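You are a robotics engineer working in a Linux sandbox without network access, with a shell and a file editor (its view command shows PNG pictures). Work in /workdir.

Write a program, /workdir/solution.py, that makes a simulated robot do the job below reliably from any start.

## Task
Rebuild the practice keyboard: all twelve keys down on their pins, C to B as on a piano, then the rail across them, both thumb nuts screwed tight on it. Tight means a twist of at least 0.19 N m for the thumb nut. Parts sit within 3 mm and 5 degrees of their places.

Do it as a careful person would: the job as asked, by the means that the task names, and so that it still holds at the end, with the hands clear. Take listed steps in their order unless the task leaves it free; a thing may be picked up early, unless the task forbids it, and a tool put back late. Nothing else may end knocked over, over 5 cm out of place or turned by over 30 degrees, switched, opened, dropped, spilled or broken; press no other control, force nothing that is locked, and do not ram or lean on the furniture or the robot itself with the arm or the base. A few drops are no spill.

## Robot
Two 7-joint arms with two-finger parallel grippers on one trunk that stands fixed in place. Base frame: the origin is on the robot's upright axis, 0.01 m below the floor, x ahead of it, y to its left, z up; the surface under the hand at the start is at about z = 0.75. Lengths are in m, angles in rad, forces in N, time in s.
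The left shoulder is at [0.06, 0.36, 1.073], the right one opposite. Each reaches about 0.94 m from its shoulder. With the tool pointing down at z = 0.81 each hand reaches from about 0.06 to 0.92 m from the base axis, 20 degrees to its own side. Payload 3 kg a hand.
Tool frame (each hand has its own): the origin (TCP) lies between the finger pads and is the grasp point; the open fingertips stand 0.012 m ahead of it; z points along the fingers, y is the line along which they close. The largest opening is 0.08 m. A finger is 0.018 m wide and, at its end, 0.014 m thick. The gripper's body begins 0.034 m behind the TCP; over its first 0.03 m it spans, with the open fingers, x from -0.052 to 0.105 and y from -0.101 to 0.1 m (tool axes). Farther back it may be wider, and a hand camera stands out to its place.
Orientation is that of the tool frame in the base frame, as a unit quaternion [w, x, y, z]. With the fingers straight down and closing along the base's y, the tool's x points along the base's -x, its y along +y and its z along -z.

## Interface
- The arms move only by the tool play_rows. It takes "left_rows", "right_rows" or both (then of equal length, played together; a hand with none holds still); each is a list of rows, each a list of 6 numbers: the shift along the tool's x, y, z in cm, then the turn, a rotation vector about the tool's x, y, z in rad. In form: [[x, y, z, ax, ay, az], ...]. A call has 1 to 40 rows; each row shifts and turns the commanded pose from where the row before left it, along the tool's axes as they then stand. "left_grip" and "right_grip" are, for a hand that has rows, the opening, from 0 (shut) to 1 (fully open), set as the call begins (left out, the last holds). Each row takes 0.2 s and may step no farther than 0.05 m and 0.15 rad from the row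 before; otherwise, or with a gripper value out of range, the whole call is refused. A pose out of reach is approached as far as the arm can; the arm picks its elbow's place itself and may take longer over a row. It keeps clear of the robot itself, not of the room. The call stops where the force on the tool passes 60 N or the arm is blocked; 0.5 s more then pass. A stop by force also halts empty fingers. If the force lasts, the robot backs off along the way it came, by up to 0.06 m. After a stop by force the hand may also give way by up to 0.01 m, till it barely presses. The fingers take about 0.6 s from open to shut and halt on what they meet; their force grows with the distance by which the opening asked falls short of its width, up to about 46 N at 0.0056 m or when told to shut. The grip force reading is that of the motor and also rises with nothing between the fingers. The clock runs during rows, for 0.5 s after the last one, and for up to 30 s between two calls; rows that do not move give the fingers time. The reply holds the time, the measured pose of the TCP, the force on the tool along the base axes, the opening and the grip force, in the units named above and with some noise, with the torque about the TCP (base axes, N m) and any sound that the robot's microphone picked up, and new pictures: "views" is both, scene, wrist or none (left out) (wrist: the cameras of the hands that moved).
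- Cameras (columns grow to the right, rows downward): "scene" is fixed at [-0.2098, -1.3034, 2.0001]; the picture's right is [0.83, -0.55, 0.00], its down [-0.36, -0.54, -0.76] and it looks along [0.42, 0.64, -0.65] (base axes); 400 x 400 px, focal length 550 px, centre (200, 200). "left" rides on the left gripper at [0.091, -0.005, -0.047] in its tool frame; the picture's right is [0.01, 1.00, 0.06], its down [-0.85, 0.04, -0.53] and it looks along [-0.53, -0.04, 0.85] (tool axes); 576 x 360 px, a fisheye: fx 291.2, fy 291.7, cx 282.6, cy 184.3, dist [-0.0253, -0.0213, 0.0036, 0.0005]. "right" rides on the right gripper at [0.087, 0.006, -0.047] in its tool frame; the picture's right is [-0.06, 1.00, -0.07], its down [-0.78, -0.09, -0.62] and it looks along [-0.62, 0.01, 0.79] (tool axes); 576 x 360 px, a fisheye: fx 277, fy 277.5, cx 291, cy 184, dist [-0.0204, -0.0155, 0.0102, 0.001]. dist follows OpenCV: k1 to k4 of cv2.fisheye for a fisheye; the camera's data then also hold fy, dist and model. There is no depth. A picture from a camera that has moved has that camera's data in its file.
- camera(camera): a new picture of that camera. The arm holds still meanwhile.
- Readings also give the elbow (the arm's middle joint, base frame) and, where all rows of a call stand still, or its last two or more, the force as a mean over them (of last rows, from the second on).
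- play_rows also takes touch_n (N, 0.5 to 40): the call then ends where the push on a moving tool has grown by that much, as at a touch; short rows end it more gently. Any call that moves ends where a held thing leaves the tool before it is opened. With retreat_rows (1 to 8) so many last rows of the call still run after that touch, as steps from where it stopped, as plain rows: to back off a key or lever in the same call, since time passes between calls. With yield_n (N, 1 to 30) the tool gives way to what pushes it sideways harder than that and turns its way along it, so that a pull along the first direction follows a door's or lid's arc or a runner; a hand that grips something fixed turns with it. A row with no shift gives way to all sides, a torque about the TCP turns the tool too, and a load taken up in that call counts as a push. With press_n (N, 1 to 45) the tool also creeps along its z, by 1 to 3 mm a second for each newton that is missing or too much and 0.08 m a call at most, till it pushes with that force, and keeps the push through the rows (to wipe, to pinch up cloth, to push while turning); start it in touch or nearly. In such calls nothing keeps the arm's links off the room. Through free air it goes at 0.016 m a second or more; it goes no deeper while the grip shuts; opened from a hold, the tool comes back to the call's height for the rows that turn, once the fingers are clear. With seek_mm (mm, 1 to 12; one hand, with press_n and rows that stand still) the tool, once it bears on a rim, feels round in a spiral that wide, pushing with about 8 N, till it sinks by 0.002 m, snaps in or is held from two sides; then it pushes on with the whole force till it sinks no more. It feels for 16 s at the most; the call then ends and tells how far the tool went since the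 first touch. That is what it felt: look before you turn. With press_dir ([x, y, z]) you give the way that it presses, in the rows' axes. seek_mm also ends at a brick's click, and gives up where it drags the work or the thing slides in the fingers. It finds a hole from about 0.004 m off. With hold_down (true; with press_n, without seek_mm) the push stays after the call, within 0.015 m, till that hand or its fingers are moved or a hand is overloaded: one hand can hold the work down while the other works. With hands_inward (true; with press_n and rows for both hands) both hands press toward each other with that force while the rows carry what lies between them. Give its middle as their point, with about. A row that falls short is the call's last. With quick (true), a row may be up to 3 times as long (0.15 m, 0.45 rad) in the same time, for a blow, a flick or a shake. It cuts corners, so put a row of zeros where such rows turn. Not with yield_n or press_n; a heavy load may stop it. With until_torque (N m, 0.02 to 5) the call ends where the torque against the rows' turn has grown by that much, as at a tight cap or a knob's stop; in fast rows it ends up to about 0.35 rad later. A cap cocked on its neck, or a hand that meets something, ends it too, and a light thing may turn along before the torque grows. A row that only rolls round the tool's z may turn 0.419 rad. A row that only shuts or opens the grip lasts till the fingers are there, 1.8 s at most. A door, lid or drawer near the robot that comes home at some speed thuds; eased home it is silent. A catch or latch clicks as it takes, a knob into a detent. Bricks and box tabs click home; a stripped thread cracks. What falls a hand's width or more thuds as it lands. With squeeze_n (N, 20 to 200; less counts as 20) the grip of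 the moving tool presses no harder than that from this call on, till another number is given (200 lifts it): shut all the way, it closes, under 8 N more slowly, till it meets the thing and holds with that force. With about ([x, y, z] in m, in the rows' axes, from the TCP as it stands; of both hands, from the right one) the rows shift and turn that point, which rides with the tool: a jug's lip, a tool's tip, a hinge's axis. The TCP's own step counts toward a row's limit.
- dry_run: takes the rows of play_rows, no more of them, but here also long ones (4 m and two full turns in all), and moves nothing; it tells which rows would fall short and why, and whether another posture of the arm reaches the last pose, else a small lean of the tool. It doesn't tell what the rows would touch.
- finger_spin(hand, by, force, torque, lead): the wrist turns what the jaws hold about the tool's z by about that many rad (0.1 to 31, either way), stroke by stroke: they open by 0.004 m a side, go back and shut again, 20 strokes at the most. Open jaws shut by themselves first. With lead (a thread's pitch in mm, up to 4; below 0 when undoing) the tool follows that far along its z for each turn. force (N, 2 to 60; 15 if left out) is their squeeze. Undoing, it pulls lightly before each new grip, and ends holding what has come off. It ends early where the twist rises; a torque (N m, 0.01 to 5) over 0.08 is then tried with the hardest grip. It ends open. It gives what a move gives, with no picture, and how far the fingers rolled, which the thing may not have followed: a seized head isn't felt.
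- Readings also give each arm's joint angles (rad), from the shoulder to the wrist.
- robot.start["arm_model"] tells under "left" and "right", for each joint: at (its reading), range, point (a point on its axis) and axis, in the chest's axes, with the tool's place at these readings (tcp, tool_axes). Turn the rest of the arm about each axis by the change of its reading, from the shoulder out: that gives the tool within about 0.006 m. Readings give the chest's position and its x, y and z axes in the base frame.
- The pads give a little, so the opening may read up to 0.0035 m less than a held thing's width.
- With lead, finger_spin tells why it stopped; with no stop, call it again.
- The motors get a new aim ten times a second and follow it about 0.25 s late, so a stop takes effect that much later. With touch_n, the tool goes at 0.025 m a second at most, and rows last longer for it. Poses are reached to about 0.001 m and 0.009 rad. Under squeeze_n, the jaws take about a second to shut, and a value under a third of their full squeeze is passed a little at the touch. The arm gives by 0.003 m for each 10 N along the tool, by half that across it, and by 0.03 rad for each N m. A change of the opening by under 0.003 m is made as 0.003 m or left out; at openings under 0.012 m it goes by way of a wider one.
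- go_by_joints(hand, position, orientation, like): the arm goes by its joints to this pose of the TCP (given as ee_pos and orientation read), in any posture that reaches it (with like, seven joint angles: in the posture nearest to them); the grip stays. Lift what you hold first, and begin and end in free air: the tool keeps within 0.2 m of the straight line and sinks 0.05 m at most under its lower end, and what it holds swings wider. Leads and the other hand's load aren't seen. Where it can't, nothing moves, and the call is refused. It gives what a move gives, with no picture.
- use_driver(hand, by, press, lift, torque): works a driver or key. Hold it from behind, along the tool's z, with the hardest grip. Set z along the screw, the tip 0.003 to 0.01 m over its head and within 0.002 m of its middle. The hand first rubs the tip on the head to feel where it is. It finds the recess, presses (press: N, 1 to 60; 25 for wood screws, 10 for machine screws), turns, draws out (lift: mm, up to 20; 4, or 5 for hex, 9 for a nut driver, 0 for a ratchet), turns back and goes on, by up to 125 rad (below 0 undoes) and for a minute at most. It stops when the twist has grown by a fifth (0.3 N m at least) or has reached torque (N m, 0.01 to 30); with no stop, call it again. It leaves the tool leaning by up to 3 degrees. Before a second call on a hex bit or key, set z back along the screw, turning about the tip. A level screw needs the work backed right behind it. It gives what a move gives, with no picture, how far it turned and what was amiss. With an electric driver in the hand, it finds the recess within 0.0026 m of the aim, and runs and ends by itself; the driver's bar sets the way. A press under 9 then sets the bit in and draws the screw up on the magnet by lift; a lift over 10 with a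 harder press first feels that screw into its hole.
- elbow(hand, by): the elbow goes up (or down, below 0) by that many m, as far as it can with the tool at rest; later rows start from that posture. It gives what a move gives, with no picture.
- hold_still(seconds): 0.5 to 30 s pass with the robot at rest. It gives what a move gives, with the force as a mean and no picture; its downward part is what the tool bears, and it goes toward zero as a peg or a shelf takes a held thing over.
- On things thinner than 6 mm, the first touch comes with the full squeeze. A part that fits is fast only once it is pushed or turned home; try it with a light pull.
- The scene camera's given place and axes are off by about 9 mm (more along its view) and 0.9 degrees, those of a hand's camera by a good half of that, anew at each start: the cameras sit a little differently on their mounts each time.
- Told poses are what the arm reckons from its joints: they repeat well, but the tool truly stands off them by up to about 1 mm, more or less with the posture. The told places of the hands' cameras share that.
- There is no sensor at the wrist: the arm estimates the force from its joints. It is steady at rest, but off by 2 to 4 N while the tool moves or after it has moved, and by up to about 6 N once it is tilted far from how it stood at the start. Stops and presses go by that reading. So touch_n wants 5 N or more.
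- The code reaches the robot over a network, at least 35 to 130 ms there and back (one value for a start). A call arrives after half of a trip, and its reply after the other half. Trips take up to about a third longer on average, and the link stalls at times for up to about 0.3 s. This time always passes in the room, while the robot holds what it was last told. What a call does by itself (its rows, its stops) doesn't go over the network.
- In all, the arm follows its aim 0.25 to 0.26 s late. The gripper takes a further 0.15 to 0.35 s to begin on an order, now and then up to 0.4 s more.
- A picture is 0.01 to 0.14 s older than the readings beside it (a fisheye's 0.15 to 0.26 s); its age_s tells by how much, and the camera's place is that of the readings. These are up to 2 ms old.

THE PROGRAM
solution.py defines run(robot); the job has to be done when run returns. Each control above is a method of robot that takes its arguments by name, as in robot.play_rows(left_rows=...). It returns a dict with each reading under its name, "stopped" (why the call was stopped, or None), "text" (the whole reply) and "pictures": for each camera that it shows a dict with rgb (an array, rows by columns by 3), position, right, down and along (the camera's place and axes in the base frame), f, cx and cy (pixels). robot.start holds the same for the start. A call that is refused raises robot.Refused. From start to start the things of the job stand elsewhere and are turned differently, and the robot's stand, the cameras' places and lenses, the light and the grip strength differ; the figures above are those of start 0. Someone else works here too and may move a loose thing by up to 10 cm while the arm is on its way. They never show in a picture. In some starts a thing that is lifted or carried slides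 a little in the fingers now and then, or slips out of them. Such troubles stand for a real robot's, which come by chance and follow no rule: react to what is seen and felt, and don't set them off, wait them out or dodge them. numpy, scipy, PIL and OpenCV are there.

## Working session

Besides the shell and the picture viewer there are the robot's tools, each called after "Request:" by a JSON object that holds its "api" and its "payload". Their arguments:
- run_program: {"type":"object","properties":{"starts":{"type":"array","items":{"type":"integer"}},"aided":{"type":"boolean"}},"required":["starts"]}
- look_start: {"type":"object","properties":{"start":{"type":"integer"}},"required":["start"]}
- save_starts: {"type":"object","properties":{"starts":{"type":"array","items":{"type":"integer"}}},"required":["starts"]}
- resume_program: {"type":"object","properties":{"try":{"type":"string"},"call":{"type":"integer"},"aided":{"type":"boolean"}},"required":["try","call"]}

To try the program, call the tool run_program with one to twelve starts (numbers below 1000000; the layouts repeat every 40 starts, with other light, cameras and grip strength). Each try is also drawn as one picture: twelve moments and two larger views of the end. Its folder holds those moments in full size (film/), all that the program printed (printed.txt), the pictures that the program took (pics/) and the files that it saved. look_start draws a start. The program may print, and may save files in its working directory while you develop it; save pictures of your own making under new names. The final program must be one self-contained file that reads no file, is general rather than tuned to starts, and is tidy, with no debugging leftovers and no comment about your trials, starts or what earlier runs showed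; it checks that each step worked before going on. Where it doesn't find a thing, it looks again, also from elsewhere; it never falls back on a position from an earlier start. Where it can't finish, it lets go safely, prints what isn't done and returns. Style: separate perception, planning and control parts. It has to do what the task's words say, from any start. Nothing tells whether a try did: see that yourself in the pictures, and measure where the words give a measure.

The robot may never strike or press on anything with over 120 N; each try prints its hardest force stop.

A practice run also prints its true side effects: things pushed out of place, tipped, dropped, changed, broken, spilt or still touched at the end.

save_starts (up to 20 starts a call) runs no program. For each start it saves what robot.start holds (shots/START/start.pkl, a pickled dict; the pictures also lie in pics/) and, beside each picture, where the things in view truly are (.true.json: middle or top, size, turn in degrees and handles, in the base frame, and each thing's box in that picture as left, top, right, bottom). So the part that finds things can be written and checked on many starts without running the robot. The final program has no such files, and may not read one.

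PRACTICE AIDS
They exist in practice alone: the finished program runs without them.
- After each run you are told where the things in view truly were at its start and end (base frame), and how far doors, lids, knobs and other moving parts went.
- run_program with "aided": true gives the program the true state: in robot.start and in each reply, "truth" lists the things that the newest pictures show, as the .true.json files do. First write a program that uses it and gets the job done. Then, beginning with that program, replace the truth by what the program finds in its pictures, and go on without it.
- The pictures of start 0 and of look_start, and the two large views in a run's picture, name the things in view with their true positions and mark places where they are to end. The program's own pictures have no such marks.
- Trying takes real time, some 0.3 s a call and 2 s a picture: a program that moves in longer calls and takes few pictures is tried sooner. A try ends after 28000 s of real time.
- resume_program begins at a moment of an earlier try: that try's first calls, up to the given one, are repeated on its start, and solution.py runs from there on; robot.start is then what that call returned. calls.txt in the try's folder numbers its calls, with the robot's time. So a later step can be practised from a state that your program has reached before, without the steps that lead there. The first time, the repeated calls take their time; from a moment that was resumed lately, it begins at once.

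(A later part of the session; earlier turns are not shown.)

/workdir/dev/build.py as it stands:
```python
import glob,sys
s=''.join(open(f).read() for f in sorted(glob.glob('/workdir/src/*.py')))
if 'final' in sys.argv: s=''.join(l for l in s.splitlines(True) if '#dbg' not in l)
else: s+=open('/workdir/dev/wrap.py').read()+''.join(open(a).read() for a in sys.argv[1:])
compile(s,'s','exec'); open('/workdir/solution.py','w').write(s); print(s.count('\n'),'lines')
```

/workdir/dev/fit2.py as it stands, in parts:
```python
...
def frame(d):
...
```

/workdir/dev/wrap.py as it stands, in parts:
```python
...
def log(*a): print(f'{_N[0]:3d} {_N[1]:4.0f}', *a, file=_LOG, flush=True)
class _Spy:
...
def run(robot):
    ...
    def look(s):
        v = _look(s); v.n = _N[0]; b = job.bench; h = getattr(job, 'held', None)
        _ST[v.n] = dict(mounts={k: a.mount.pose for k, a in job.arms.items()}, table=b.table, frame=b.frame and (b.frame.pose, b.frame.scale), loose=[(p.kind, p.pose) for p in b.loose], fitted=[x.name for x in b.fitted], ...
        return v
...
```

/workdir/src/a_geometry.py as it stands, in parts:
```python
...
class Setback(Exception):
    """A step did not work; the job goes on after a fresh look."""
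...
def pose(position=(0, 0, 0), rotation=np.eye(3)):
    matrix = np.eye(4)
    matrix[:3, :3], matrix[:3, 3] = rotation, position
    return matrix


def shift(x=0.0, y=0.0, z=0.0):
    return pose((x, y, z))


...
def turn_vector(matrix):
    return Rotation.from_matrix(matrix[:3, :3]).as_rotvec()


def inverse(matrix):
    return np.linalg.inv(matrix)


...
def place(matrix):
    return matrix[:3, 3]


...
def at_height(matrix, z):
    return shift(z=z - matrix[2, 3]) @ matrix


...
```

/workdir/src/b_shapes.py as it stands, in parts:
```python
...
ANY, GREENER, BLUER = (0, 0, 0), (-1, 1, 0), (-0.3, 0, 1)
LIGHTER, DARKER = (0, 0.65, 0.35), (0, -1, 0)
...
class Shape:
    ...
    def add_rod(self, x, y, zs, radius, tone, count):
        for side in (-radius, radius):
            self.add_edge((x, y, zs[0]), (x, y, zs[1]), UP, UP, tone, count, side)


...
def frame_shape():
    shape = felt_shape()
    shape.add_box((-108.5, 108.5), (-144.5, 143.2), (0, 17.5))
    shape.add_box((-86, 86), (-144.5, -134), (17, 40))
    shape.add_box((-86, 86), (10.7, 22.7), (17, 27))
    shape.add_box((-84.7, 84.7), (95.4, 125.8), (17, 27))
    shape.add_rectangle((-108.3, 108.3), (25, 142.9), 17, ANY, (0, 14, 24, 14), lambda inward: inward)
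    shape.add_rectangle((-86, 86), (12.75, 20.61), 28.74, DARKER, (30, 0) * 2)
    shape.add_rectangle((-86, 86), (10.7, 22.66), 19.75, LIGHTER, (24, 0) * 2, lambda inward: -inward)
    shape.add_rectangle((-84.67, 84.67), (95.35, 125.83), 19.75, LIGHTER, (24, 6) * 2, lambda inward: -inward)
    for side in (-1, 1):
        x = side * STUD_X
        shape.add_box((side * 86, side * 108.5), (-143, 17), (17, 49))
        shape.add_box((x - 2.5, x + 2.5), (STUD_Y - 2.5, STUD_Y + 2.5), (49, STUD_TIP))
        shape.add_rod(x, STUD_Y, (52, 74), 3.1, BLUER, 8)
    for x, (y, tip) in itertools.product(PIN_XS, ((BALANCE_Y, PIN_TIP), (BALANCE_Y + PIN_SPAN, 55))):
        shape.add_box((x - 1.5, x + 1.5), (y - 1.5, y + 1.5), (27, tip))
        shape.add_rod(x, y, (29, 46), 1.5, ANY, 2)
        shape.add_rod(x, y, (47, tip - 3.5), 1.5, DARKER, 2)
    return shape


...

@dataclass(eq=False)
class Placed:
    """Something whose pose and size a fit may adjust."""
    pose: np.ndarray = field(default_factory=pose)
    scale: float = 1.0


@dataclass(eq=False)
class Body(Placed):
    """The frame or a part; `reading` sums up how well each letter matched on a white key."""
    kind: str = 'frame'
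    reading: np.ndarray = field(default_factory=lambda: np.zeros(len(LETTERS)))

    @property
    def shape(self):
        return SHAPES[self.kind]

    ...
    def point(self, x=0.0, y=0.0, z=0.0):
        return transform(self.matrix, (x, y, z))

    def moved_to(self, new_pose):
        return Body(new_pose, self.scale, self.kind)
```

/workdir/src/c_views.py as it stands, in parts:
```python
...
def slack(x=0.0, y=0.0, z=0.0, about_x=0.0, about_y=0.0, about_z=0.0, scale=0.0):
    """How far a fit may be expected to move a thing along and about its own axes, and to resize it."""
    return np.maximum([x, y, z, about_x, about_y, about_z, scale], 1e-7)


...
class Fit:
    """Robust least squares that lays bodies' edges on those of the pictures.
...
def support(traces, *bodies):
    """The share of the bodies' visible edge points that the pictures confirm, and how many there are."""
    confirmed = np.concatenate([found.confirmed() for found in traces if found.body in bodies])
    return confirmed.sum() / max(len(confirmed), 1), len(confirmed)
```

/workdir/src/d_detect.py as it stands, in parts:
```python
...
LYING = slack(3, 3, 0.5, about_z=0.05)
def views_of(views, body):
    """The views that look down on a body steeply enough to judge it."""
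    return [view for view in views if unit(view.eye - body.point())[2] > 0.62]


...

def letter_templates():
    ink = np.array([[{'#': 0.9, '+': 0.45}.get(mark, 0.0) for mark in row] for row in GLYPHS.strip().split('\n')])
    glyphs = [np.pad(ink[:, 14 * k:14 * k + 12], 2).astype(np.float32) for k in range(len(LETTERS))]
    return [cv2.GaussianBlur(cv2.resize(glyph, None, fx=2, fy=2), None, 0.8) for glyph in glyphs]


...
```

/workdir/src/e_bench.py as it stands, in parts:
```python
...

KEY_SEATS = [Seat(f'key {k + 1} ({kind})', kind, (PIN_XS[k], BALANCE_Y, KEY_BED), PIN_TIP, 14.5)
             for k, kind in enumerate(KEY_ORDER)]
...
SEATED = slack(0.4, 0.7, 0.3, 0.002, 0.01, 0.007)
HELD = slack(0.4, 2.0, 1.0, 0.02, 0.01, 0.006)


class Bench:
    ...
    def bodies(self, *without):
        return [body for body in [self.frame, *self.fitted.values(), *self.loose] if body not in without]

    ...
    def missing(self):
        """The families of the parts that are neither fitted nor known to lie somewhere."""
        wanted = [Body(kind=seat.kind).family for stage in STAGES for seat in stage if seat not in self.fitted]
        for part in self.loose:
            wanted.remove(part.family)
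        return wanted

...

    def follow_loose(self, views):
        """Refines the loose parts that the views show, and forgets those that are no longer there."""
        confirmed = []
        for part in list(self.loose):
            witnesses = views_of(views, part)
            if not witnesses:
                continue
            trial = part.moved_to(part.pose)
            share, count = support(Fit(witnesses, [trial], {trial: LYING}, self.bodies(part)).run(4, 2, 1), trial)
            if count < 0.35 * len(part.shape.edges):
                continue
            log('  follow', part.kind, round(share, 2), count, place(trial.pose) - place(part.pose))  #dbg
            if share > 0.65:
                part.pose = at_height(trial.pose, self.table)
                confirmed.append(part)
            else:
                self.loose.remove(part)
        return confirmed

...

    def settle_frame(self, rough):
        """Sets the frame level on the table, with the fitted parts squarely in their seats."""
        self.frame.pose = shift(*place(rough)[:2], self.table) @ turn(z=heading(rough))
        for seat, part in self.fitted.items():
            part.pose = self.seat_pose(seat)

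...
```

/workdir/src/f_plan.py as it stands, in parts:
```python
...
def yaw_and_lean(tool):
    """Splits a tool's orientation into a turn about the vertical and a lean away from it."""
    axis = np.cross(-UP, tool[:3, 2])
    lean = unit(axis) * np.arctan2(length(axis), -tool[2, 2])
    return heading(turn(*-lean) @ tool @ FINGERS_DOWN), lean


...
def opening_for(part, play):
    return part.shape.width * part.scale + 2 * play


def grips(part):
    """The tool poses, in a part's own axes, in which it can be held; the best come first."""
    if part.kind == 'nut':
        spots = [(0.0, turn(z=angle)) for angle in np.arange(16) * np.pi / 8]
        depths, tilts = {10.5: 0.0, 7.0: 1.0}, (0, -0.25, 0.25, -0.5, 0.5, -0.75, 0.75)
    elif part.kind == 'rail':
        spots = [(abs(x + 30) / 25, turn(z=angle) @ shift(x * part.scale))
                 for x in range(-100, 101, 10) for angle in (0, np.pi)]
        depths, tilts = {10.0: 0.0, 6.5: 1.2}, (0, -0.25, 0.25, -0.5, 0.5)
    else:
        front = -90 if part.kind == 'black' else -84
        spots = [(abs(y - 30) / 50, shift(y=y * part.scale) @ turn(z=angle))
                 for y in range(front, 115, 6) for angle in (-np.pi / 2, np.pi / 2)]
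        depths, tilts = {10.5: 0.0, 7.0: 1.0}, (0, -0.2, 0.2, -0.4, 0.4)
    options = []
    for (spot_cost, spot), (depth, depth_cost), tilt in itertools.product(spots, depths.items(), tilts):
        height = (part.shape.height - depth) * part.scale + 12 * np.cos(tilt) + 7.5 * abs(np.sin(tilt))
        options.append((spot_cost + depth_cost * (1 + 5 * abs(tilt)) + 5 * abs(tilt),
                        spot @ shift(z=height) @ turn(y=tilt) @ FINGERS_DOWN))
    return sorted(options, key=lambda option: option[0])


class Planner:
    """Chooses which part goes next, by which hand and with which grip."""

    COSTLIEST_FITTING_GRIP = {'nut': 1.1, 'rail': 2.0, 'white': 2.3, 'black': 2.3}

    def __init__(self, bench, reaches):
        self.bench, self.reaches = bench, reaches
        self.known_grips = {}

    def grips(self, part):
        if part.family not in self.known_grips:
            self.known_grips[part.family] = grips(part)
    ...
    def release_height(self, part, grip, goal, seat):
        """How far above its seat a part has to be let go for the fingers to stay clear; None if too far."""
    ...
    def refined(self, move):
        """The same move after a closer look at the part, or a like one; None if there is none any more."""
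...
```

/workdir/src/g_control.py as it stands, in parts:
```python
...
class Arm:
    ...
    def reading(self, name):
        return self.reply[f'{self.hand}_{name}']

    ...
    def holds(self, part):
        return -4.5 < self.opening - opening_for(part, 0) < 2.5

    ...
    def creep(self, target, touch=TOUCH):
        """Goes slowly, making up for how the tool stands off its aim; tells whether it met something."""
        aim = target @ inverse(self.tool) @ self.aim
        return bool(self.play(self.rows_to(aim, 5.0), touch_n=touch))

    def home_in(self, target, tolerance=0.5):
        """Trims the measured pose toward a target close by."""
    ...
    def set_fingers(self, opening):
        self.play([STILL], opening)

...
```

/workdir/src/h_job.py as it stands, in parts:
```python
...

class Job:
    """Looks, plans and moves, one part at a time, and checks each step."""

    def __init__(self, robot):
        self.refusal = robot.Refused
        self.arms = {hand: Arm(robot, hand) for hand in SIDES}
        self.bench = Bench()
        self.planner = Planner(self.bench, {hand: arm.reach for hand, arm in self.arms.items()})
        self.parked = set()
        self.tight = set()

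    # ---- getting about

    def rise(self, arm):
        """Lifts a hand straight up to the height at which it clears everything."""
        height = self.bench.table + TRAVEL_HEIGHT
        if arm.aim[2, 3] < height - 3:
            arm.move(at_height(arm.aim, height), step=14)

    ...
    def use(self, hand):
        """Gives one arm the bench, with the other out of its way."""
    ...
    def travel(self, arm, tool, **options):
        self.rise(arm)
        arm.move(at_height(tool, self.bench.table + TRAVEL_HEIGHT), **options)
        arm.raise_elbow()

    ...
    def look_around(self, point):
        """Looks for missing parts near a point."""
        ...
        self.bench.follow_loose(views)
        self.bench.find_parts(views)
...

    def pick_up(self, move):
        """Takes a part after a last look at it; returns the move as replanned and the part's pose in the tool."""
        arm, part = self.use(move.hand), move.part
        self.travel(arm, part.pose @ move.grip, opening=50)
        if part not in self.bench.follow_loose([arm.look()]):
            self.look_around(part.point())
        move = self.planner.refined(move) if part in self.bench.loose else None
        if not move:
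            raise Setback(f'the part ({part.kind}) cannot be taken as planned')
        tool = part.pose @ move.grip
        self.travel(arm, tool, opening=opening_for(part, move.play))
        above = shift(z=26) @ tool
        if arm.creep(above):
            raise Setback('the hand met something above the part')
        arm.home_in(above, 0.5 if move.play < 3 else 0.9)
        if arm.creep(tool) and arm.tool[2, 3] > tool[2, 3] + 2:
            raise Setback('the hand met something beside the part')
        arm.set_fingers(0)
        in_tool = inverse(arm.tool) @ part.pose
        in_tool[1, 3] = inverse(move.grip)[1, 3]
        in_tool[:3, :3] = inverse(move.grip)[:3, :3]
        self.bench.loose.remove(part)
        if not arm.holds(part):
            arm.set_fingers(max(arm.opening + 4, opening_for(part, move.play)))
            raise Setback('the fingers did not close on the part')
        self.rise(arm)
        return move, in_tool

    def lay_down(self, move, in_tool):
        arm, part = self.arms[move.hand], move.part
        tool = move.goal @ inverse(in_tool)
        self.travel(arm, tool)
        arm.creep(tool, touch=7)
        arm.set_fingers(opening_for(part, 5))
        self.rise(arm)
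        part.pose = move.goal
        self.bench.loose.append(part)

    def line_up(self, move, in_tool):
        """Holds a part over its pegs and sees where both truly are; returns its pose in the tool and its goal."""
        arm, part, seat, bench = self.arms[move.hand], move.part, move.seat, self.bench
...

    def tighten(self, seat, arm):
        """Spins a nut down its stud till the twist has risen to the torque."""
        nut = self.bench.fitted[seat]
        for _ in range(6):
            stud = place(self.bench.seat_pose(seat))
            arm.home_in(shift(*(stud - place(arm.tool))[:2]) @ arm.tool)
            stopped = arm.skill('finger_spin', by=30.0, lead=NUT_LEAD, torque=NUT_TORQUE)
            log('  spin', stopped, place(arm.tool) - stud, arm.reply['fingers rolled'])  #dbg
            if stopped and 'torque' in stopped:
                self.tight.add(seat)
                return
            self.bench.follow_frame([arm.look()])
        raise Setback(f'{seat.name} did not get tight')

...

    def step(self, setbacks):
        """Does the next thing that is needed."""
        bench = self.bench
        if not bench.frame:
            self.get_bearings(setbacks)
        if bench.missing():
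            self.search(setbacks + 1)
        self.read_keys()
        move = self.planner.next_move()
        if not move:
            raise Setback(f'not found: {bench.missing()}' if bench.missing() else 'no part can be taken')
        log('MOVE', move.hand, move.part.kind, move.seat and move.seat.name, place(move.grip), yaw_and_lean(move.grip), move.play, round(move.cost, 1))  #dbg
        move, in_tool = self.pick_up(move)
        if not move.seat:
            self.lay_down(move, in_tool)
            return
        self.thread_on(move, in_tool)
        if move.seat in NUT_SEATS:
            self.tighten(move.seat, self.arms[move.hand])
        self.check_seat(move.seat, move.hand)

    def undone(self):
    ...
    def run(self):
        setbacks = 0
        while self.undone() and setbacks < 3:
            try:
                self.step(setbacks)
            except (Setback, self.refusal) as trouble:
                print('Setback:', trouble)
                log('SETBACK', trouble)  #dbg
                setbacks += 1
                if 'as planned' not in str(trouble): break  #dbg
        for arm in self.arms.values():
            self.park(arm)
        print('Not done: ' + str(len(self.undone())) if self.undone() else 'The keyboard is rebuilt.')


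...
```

View /workdir/v/m.png

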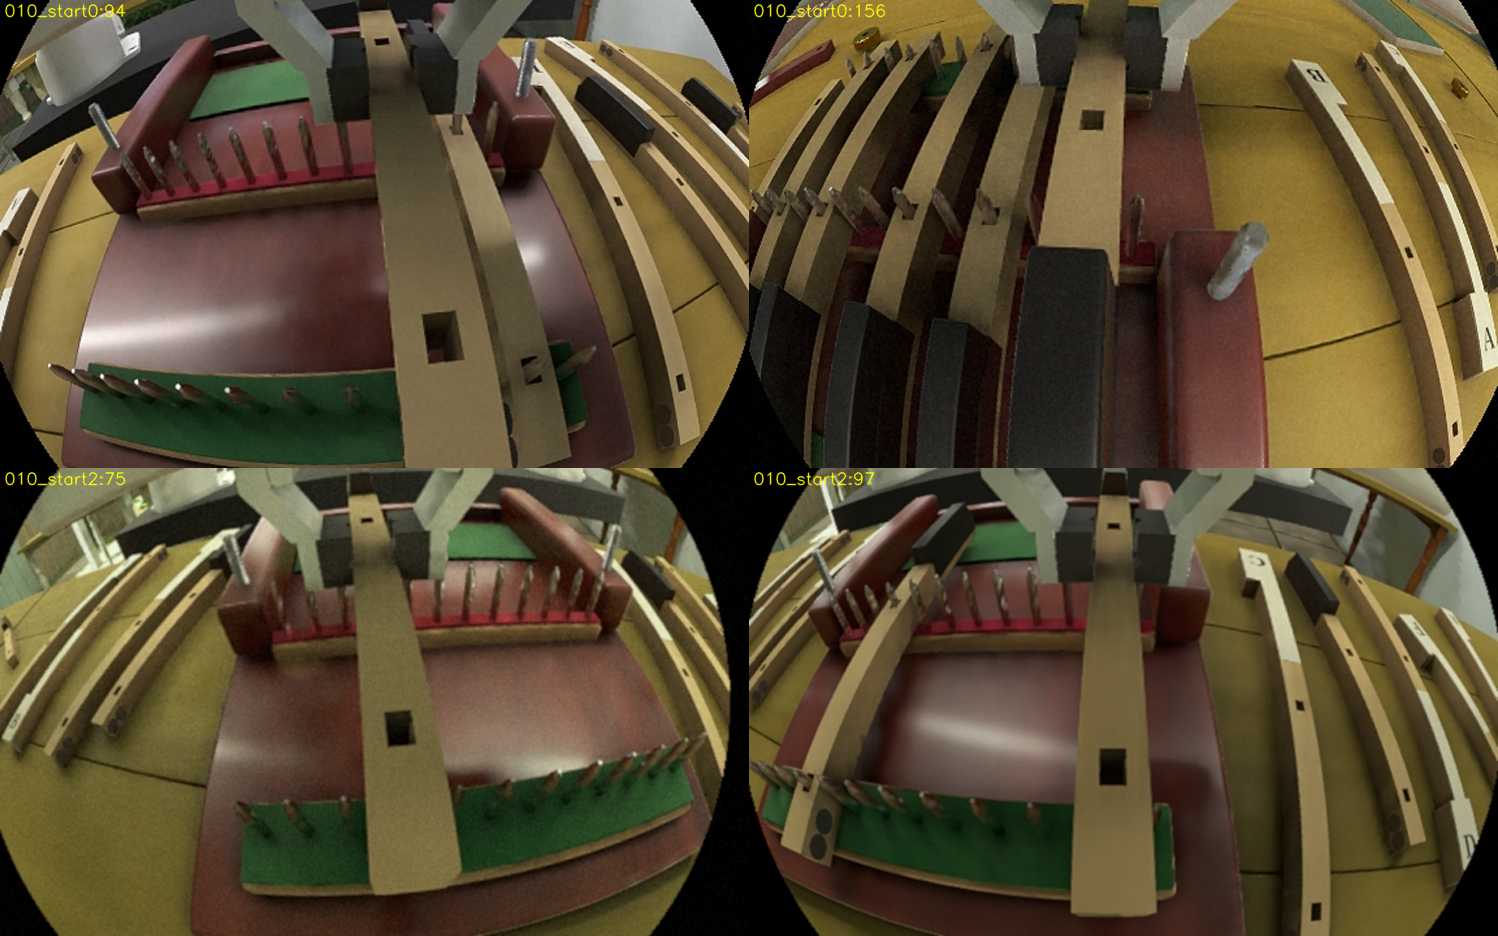

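```bash
cd /workdir && cat > dev/ed.py <<'E'
def sub(f,*pairs):
    p=__import__('glob').glob(f'/workdir/src/{f}_*.py')[0] if len(f)==1 else f; s=open(p).read()
    for a,b in zip(pairs[::2],pairs[1::2]):
        assert s.count(a)==1,(s.count(a),a); s=s.replace(a,b)
    open(p,'w').write(s)
def span(f,a,b,new):
    p=__import__('glob').glob(f'/workdir/src/{f}_*.py')[0]; s=open(p).read(); assert s.count(a)==1,(s.count(a),a); i=s.index(a); j=s.index(b,i) if b else len(s); open(p,'w').write(s[:i]+new+s[j:])
E
python - <<'E'
import sys; sys.path.insert(0,'dev'); from ed import *
sub('b',"""        shape.add_rod(x, y, (29, 46), 1.5, ANY, 2)
        shape.add_rod(x, y, (47, tip - 3.5), 1.5, DARKER, 2)
""","""        shape.add_rod(x, y, (27, tip), 1.45, ANY, 3)
""")
sub('e',"PIN_TIP, 14.5)","PIN_TIP, 15.5)")
span('e','    def follow_loose(','    def settle_frame','''    def confirm(self, part, views):
        """Refines a loose part's pose. True if the views bear it out, False if not, None if they do not show it."""
        trial = part.moved_to(part.pose)
        share, count = support(Fit(views, [trial], {trial: LYING}, self.bodies(part)).run(4, 2, 1), trial)
        log('  follow', part.kind, round(share, 2), count, place(trial.pose) - place(part.pose))  #dbg
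        if count < 0.35 * len(part.shape.edges):
            return None
        if share > 0.65:
            part.pose = at_height(trial.pose, self.table)
        return bool(share > 0.65)

    def follow_loose(self, views):
        """Refines the loose parts that the views show, and forgets those that are no longer there."""
        for part in list(self.loose):
            witnesses = views_of(views, part)
            if witnesses and self.confirm(part, witnesses) is False:
                self.loose.remove(part)

    def follow_frame(self, views, held=None):
        """Fits the frame with all that is on it. Returns the traces, or None if it is not where it was."""
        before = self.frame.pose
        riders = list(self.fitted.values())
        slacks = {self.frame: slack(3, 3, 0.3, 0.001, 0.001, 0.02), **{part: SEATED for part in riders}}
        self.settle_frame(before)
        traces = Fit(views, list(slacks), slacks, self.loose + [held] * bool(held),
                     {part: self.frame for part in riders}).run(4, 2, 1, 0.7)
        share, count = support(traces, self.frame, *riders)
        log('  frame', np.round([share, count, *support(traces, self.frame)], 2), place(inverse(before) @ self.frame.pose), 1e3 * turn_vector(inverse(before) @ self.frame.pose))  #dbg
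        if share > 0.55 and count > 40 and support(traces, self.frame)[0] > 0.35:
            return traces
        self.settle_frame(before)
        return None

''')
sub('e',"HELD = slack(0.4, 2.0, 1.0, 0.02, 0.01, 0.006)\n","")
sub('d',"def letter_templates():",'''def locate_held(view, part):
    """Fits a part that may have slid down in the fingers; tells whether the picture bears that out."""
    freedom = {'rail': slack(2, 0.4, 2, 0.01, 0.02, 0.006),
               'nut': slack(0.7, 0.7, 2, 0.02, 0.02)}.get(part.kind, slack(0.4, 2, 2, 0.02, 0.01, 0.006))
    results = []
    for slide in np.arange(0, 13, 3):
        trial = part.moved_to(shift(z=-slide) @ part.pose)
        results.append((support(Fit([view], [trial], {trial: freedom}).run(3, 1.5, 0.7, 0.5), trial)[0], trial))
    share, best = max(results, key=lambda result: result[0])
    d = inverse(part.pose) @ best.pose  #dbg
    log('  held', np.round([r[0] for r in results], 2), place(d), 1e3 * turn_vector(d))  #dbg
    part.pose = best.pose
    return share > 0.5


def letter_templates():''')
sub('f',"depths, tilts = {10.5: 0.0, 7.0: 1.0}, (0, -0.25,","depths, tilts = {12.5: 0.0, 8.0: 1.0}, (0, -0.25,",
"{10.0: 0.0, 6.5: 1.2}","{11.0: 0.0, 6.5: 1.5}",
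"depths, tilts = {10.5: 0.0, 7.0: 1.0}, (0, -0.2,","depths, tilts = {12.5: 0.0, 10.0: 0.7, 7.0: 1.7}, (0, -0.2,",
"spots = [(abs(y - 30) / 50, shift","spots = [(abs(y - 30) / 50 + 0.3 * (angle > 0), shift",
"'white': 2.3, 'black': 2.3}","'white': 2.6, 'black': 2.6}","'rail': 2.0,","'rail': 2.4,")
sub('h',"""        self.tight = set()
""","""        self.tight = set()
        self.held = None
        self.trouble_spot = None
""",'''class Job:
''','''@dataclass
class Held:
    """A part in a hand, with its pose in the tool's axes."""
    arm: Arm
    part: Body
    in_tool: np.ndarray

    def tool_for(self, part_pose):
        return part_pose @ inverse(self.in_tool)


class Job:
''')
span('h','    def pick_up(','    def tighten(','''    def pick_up(self, move):
        """Takes a part after a last look at it; returns the move as it stands after that look."""
        arm, part = self.use(move.hand), move.part
        self.trouble_spot = part.point()
        self.travel(arm, part.pose @ move.grip, opening=50)
        self.bench.follow_loose([arm.look()])
        move = self.planner.refined(move) if part in self.bench.loose else None
        if not move:
            raise Setback('things do not lie as they did')
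        self.travel(arm, part.pose @ move.grip, opening=opening_for(part, move.play))
        if arm.creep(shift(z=28) @ part.pose @ move.grip):
            raise Setback('the hand met something above the part')
        if self.bench.confirm(part, [arm.look()]) is False:
            raise Setback('the part is not under the hand')
        tool = part.pose @ move.grip
        arm.home_in(shift(z=28) @ tool, 0.5 if move.play < 3 else 0.9)
        if arm.creep(tool) and arm.tool[2, 3] > tool[2, 3] + 2:
            raise Setback('the hand met something beside the part')
        arm.set_fingers(0)
        if not arm.holds(part):
            arm.set_fingers(max(arm.opening + 4, opening_for(part, move.play)))
            raise Setback('the fingers did not close on the part')
        x, _, z = place(inverse(arm.tool) @ tool)
        self.bench.loose.remove(part)
        self.held = Held(arm, part, shift(x, 0, z) @ inverse(move.grip))
        self.rise(arm)
        return move

    def let_go(self, play):
        held, self.held = self.held, None
        held.arm.set_fingers(opening_for(held.part, play))

    def lay_down(self, goal):
        arm, part = self.held.arm, self.held.part
        self.travel(arm, self.held.tool_for(goal))
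        arm.creep(shift(z=16) @ self.held.tool_for(goal))
        arm.creep(self.held.tool_for(goal), touch=6)
        self.let_go(5)
        part.pose = goal
        self.bench.loose.append(part)
        self.rise(arm)

    def line_up(self, move, tips):
        """Holds a part over its pegs, and sees where both truly are."""
        held, bench = self.held, self.bench
        arm, part = held.arm, held.part
        on_frame = inverse(bench.frame.pose) @ move.goal
        if arm.creep(shift(z=tips + 14) @ held.tool_for(move.goal)):
            arm.move(shift(z=8) @ arm.aim)
        view = arm.look()
        part.pose = arm.tool @ held.in_tool
        if not arm.holds(part) or not locate_held(view, part):
            raise Setback('the part does not sit in the fingers as it did')
        held.in_tool = inverse(arm.tool) @ part.pose
        if not bench.follow_frame([view], part):
            raise Setback('the frame is not where it was')
        move.goal = bench.frame.pose @ on_frame

    def thread_on(self, move):
        """Lowers the held part onto its pins or studs and lets go of it."""
        held, seat = self.held, move.seat
        arm, part = held.arm, held.part
        tips = (seat.peg_tip - seat.position[2]) * part.scale
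        self.travel(arm, held.tool_for(move.goal))
        for _ in range(5):
            self.line_up(move, tips)
            seated = held.tool_for(move.goal)
            release = self.planner.release_height(part, inverse(held.in_tool), move.goal, seat)
            release = seat.highest_release * part.scale if release is None else release
            arm.creep(shift(z=tips + 2.5) @ seated)
            arm.home_in(shift(z=tips + 2.5) @ seated)
            arm.creep(shift(z=release) @ seated, touch=7)
            height = arm.tool[2, 3] - seated[2, 3]
            log('  down', round(height, 1), 'of', round(release, 1), 'tips', round(tips, 1), (place(arm.tool) - place(seated)) @ move.goal[:3, :2], arm.reading('wrist_force'))  #dbg
            if height < tips - {'nut': 3.5, 'rail': 8}.get(part.kind, 10):
                self.let_go(3)
                self.bench.fitted[seat] = part
                return
        raise Setback(f'{seat.name} would not go on')

''')
sub('h',"""        move, in_tool = self.pick_up(move)
        if not move.seat:
            self.lay_down(move, in_tool)
            return
        self.thread_on(move, in_tool)
""","""        move = self.pick_up(move)
        if not move.seat:
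            self.lay_down(move.goal)
            return
        self.thread_on(move)
""","""        if bench.missing():
            self.search""","""        if troubled:
            self.look_around(self.trouble_spot)
        if bench.missing():
            self.search""","def step(self, setbacks):","def step(self, setbacks, troubled):",
"""        setbacks = 0
        while self.undone() and setbacks < 3:
            try:
                self.step(setbacks)
""","""        setbacks, troubled = 0, False
        while self.undone() and setbacks < 4:
            try:
                self.step(setbacks, troubled)
                troubled = False
""","""                setbacks += 1
                if 'as planned' not in str(trouble): break  #dbg
""","""                setbacks, troubled = setbacks + 1, self.trouble_spot is not None
                if self.held and self.held.arm.holds(self.held.part): break  #dbg
                if self.held:
                    self.trouble_spot, self.held = place(at_height(self.held.arm.tool, self.bench.table)), None
""","place(move.grip), yaw_and_lean(move.grip), move","place(move.grip), np.r_[yaw_and_lean(move.grip)], move")
E
python dev/build.py
```

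```text
1492 lines
```

Request:
{"api": "run_program", "payload": {"starts": [0,2,7,17,22,30], "aided": true}}

```text
start 0: the program ran to its end; ended at 1024 s after 375 calls; force stops 0; side effects: none; picture: runs/011_start0/film.png
truly, at the start (base frame, m): practice keyboard frame middle [0.493, -0.098, 0.788], turned -109.0 degrees; white c key middle [0.522, -0.446, 0.758], turned 66.0 degrees; black key middle [0.496, -0.256, 0.763], turned -110.0 degrees; white d key middle [0.676, 0.318, 0.758], turned 77.0 degrees; black key middle [0.589, 0.09, 0.763], turned -97.0 degrees; white e key middle [0.536, 0.145, 0.758], turned -93.0 degrees; white f key middle [0.556, 0.031, 0.758], turned -113.0 degrees; black key middle [0.611, 0.257, 0.763], turned -96.0 degrees; white g key middle [0.545, 0.217, 0.758], turned 85.0 degrees; black key middle [0.678, -0.204, 0.763], turned -29.0 degrees; white a key middle [0.493, -0.382, 0.758], turned -111.0 degrees; black key middle [0.377, -0.541, 0.763], turned -123.0 degrees; white b key middle [0.469, -0.313, 0.758], turned 79.0 degrees; key rail middle [0.77, 0.138, 0.757], turned -89.0 degrees; thumb nut middle [0.746, -0.024, 0.758], turned 19.0 degrees; thumb nut middle [0.585, -0.61, 0.758], turned -136.0 degrees
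truly, at the end (base frame, m): practice keyboard frame middle [0.492, -0.099, 0.788], turned -109.0 degrees; white c key middle [0.515, -0.032, 0.788], turned -108.0 degrees; black key middle [0.534, -0.048, 0.794], turned -109.0 degrees; white d key middle [0.508, -0.054, 0.788], turned -108.0 degrees; black key middle [0.525, -0.075, 0.794], turned -109.0 degrees; white e key middle [0.501, -0.076, 0.788], turned -109.0 degrees; white f key middle [0.493, -0.099, 0.788], turned -108.0 degrees; black key middle [0.495, -0.166, 0.794], turned -109.0 degrees; white g key middle [0.486, -0.121, 0.788], turned -109.0 degrees; black key middle [0.504, -0.14, 0.794], turned -109.0 degrees; white a key middle [0.478, -0.144, 0.788], turned -109.0 degrees; black key middle [0.513, -0.115, 0.794], turned -109.0 degrees; white b key middle [0.47, -0.166, 0.788], turned -109.0 degrees; key rail middle [0.49, -0.097, 0.806], turned -109.0 degrees; thumb nut middle [0.52, -0.006, 0.821], turned 81.0 degrees; thumb nut middle [0.458, -0.189, 0.821], turned -162.0 degrees
The keyboard is rebuilt.

start 2: the program ran to its end; ended at 987 s after 418 calls; force stops 0; side effects: none; picture: runs/011_start2/film.png
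truly, at the start (base frame, m): practice keyboard frame middle [0.579, 0.008, 0.782], turned -89.0 degrees; white c key middle [0.609, 0.16, 0.751], turned -99.0 degrees; black key middle [0.523, -0.159, 0.757], turned -106.0 degrees; white d key middle [0.599, 0.271, 0.751], turned 85.0 degrees; black key middle [0.592, 0.214, 0.757], turned -91.0 degrees; white e key middle [0.623, 0.412, 0.751], turned -95.0 degrees; white f key middle [0.657, 0.338, 0.751], turned -80.0 degrees; black key middle [0.68, 0.497, 0.757], turned 77.0 degrees; white g key middle [0.521, -0.197, 0.751], turned -106.0 degrees; black key middle [0.728, -0.394, 0.757], turned 179.0 degrees; white a key middle [0.508, -0.333, 0.751], turned -108.0 degrees; black key middle [0.46, -0.527, 0.757], turned -35.0 degrees; white b key middle [0.508, -0.286, 0.751], turned 79.0 degrees; key rail middle [0.84, 0.244, 0.75], turned -102.0 degrees; thumb nut middle [0.774, -0.096, 0.751], turned 105.0 degrees; thumb nut middle [0.599, -0.477, 0.751], turned -154.0 degrees
truly, at the end (base frame, m): practice keyboard frame middle [0.578, 0.008, 0.782], turned -89.0 degrees; white c key middle [0.578, 0.079, 0.782], turned -89.0 degrees; black key middle [0.604, -0.055, 0.788], turned -89.0 degrees; white d key middle [0.579, 0.056, 0.782], turned -89.0 degrees; black key middle [0.603, 0.042, 0.788], turned -89.0 degrees; white e key middle [0.579, 0.032, 0.782], turned -89.0 degrees; white f key middle [0.58, 0.008, 0.782], turned -89.0 degrees; black key middle [0.603, 0.071, 0.788], turned -89.0 degrees; white g key middle [0.579, -0.016, 0.782], turned -89.0 degrees; black key middle [0.603, 0.0, 0.788], turned -89.0 degrees; white a key middle [0.581, -0.04, 0.782], turned -89.0 degrees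; black key middle [0.603, -0.028, 0.788], turned -89.0 degrees; white b key middle [0.581, -0.064, 0.782], turned -89.0 degrees; key rail middle [0.575, 0.008, 0.8], turned -89.0 degrees; thumb nut middle [0.574, 0.106, 0.816], turned 116.0 degrees; thumb nut middle [0.577, -0.09, 0.816], turned 83.0 degrees
Setback: the left hand did not get there: stopped in row 5 (left hand): the held thing left the tool; the commanded pose is now the measured one
Setback: the left hand did not get there: stopped in row 5 (left hand): the held thing left the tool; the commanded pose is now the measured one
The keyboard is rebuilt.

start 7: the program ran to its end; ended at 838 s after 414 calls; force stops 0; side effects: octave nut1 is still touched; picture: runs/011_start7/film.png
truly, at the start (base frame, m): practice keyboard frame middle [0.552, -0.146, 0.777], turned -93.0 degrees; white c key middle [0.532, 0.144, 0.748], turned -106.0 degrees; black key middle [0.54, -0.309, 0.753], turned -108.0 degrees; white d key middle [0.468, -0.381, 0.748], turned 82.0 degrees; black key middle [0.522, 0.047, 0.753], turned -107.0 degrees; white e key middle [0.438, -0.44, 0.748], turned -94.0 degrees; white f key middle [0.548, -0.009, 0.748], turned -100.0 degrees; black key middle [0.573, 0.199, 0.753], turned -93.0 degrees; white g key middle [0.635, 0.234, 0.748], turned -94.0 degrees; black key middle [0.465, -0.484, 0.753], turned -98.0 degrees; white a key middle [0.428, -0.512, 0.748], turned 78.0 degrees; black key middle [0.403, -0.658, 0.753], turned 125.0 degrees; white b key middle [0.514, 0.102, 0.748], turned -97.0 degrees; key rail middle [0.738, 0.079, 0.747], turned -110.0 degrees; thumb nut middle [0.675, -0.328, 0.748], turned 68.0 degrees; thumb nut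 middle [0.713, -0.222, 0.748], turned 132.0 degrees
truly, at the end (base frame, m): practice keyboard frame middle [0.551, -0.148, 0.777], turned -94.0 degrees; white c key middle [0.557, -0.081, 0.777], turned -94.0 degrees; black key middle [0.577, -0.119, 0.782], turned -94.0 degrees; white d key middle [0.556, -0.104, 0.777], turned -94.0 degrees; black key middle [0.574, -0.158, 0.782], turned -94.0 degrees; white e key middle [0.554, -0.126, 0.777], turned -94.0 degrees; white f key middle [0.553, -0.148, 0.777], turned -94.0 degrees; black key middle [0.572, -0.184, 0.782], turned -94.0 degrees; white g key middle [0.551, -0.171, 0.777], turned -94.0 degrees; black key middle [0.571, -0.209, 0.782], turned -94.0 degrees; white a key middle [0.55, -0.193, 0.777], turned -94.0 degrees; black key middle [0.577, -0.092, 0.782], turned -94.0 degrees; white b key middle [0.548, -0.216, 0.777], turned -94.0 degrees; key rail middle [0.548, -0.148, 0.794], turned -94.0 degrees; thumb nut middle [0.542, -0.24, 0.808], turned 144.0 degrees; thumb nut middle [0.348, -0.558, 1.034], turned -48.0 degrees
Setback: the left hand did not get there: stopped in row 6 (left hand): the held thing left the tool; the commanded pose is now the measured one
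Setback: the left thumb nut would not go on
Not done: 2

start 17: the program ran to its end; ended at 1278 s after 427 calls; force stops 0; side effects: none; picture: runs/011_start17/film.png
truly, at the start (base frame, m): practice keyboard frame middle [0.564, -0.077, 0.773], turned -103.0 degrees; white c key middle [0.624, 0.219, 0.744], turned -109.0 degrees; black key middle [0.585, -0.248, 0.749], turned -103.0 degrees; white d key middle [0.493, -0.37, 0.744], turned -91.0 degrees; black key middle [0.544, 0.131, 0.749], turned -87.0 degrees; white e key middle [0.535, 0.071, 0.744], turned -100.0 degrees; white f key middle [0.612, 0.177, 0.744], turned -102.0 degrees; black key middle [0.671, 0.261, 0.749], turned -99.0 degrees; white g key middle [0.609, 0.333, 0.744], turned -108.0 degrees; black key middle [0.486, -0.412, 0.749], turned -93.0 degrees; white a key middle [0.503, -0.289, 0.744], turned 76.0 degrees; black key middle [0.395, -0.555, 0.749], turned -61.0 degrees; white b key middle [0.42, -0.444, 0.744], turned -96.0 degrees; key rail middle [0.774, 0.102, 0.743], turned -106.0 degrees; thumb nut middle [0.673, -0.437, 0.744], turned -132.0 degrees; thumb nut middle [0.678, -0.308, 0.744], turned -16.0 degrees
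truly, at the end (base frame, m): practice keyboard frame middle [0.564, -0.079, 0.773], turned -103.0 degrees; white c key middle [0.58, -0.013, 0.773], turned -103.0 degrees; black key middle [0.573, -0.141, 0.778], turned -103.0 degrees; white d key middle [0.576, -0.036, 0.773], turned -103.0 degrees; black key middle [0.599, -0.027, 0.778], turned -103.0 degrees; white e key middle [0.57, -0.057, 0.773], turned -103.0 degrees; white f key middle [0.566, -0.079, 0.773], turned -103.0 degrees; black key middle [0.579, -0.117, 0.778], turned -103.0 degrees; white g key middle [0.56, -0.101, 0.773], turned -103.0 degrees; black key middle [0.584, -0.091, 0.778], turned -103.0 degrees; white a key middle [0.556, -0.123, 0.773], turned -103.0 degrees; black key middle [0.593, -0.053, 0.778], turned -103.0 degrees; white b key middle [0.55, -0.144, 0.773], turned -103.0 degrees; key rail middle [0.561, -0.079, 0.79], turned -103.0 degrees; thumb nut middle [0.541, -0.167, 0.804], turned -25.0 degrees; thumb nut middle [0.582, 0.011, 0.804], turned -3.0 degrees
Setback: the part is not under the hand
Setback: the left thumb nut did not get tight
Setback: no part can be taken
Setback: no part can be taken
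Not done: 1

start 22: the program ran to its end; ended at 962 s after 380 calls; force stops 0; side effects: none; picture: runs/011_start22/film.png
truly, at the start (base frame, m): practice keyboard frame middle [0.549, -0.156, 0.782], turned -107.0 degrees; white c key middle [0.523, -0.332, 0.751], turned 71.0 degrees; black key middle [0.533, -0.296, 0.756], turned -104.0 degrees; white d key middle [0.497, -0.386, 0.751], turned -104.0 degrees; black key middle [0.586, 0.044, 0.756], turned -105.0 degrees; white e key middle [0.461, -0.527, 0.751], turned 78.0 degrees; white f key middle [0.561, 0.004, 0.751], turned -104.0 degrees; black key middle [0.665, 0.325, 0.756], turned -113.0 degrees; white g key middle [0.629, 0.161, 0.751], turned 81.0 degrees; black key middle [0.449, -0.435, 0.756], turned -92.0 degrees; white a key middle [0.651, 0.265, 0.751], turned 57.0 degrees; black key middle [0.371, -0.636, 0.756], turned -103.0 degrees; white b key middle [0.614, 0.117, 0.751], turned -104.0 degrees; key rail middle [0.794, 0.059, 0.75], turned -105.0 degrees; thumb nut middle [0.684, -0.513, 0.751], turned 60.0 degrees; thumb nut middle [0.705, -0.426, 0.751], turned -43.0 degrees
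truly, at the end (base frame, m): practice keyboard frame middle [0.548, -0.157, 0.782], turned -107.0 degrees; white c key middle [0.571, -0.088, 0.782], turned -107.0 degrees; black key middle [0.554, -0.225, 0.787], turned -107.0 degrees; white d key middle [0.564, -0.111, 0.782], turned -107.0 degrees; black key middle [0.562, -0.199, 0.787], turned -107.0 degrees; white e key middle [0.556, -0.134, 0.782], turned -107.0 degrees; white f key middle [0.55, -0.157, 0.782], turned -107.0 degrees; black key middle [0.569, -0.172, 0.787], turned -107.0 degrees; white g key middle [0.542, -0.18, 0.782], turned -107.0 degrees; black key middle [0.59, -0.104, 0.787], turned -107.0 degrees; white a key middle [0.536, -0.204, 0.782], turned -107.0 degrees; black key middle [0.581, -0.132, 0.787], turned -107.0 degrees; white b key middle [0.527, -0.226, 0.782], turned -107.0 degrees; key rail middle [0.546, -0.156, 0.8], turned -107.0 degrees; thumb nut middle [0.574, -0.062, 0.815], turned 64.0 degrees; thumb nut middle [0.516, -0.25, 0.815], turned 7.0 degrees
The keyboard is rebuilt.

start 30: the program ran to its end; ended at 542 s after 300 calls; force stops 0; side effects: octave f is still touched; picture: runs/011_start30/film.png
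truly, at the start (base frame, m): practice keyboard frame middle [0.513, 0.023, 0.786], turned -94.0 degrees; white c key middle [0.51, 0.338, 0.755], turned -90.0 degrees; black key middle [0.544, -0.127, 0.761], turned -90.0 degrees; white d key middle [0.787, 0.081, 0.755], turned 8.0 degrees; black key middle [0.507, 0.231, 0.761], turned -85.0 degrees; white e key middle [0.584, -0.495, 0.755], turned 89.0 degrees; white f key middle [0.489, 0.178, 0.755], turned -89.0 degrees; black key middle [0.489, 0.41, 0.761], turned -90.0 degrees; white g key middle [0.503, -0.182, 0.755], turned -92.0 degrees; black key middle [0.478, -0.304, 0.761], turned 90.0 degrees; white a key middle [0.514, -0.25, 0.755], turned -102.0 degrees; black key middle [0.453, -0.4, 0.761], turned -67.0 degrees; white b key middle [0.575, 0.484, 0.755], turned -84.0 degrees; key rail middle [0.688, 0.305, 0.754], turned -90.0 degrees; thumb nut middle [0.693, -0.228, 0.755], turned 98.0 degrees; thumb nut middle [0.766, -0.102, 0.755], turned 6.0 degrees
truly, at the end (base frame, m): practice keyboard frame middle [0.513, 0.023, 0.786], turned -94.0 degrees; white c key middle [0.519, 0.097, 0.786], turned -94.0 degrees; black key middle [0.537, 0.012, 0.792], turned -94.0 degrees; white d key middle [0.517, 0.072, 0.786], turned -94.0 degrees; black key middle [0.541, 0.055, 0.792], turned -94.0 degrees; white e key middle [0.516, 0.048, 0.786], turned -94.0 degrees; white f key middle [0.434, 0.565, 1.039], turned 90.0 degrees; black key middle [0.541, 0.085, 0.792], turned -94.0 degrees; white g key middle [0.513, -0.002, 0.786], turned -94.0 degrees; black key middle [0.535, -0.016, 0.792], turned -94.0 degrees; white a key middle [0.511, -0.026, 0.786], turned -94.0 degrees; black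 key middle [0.533, -0.044, 0.792], turned -94.0 degrees; white b key middle [0.508, -0.052, 0.786], turned -94.0 degrees; key rail middle [0.688, 0.305, 0.754], turned -90.0 degrees; thumb nut middle [0.693, -0.228, 0.755], turned 98.0 degrees; thumb nut middle [0.766, -0.102, 0.755], turned 6.0 degrees
Setback: the part does not sit in the fingers as it did
Not done: 6
```

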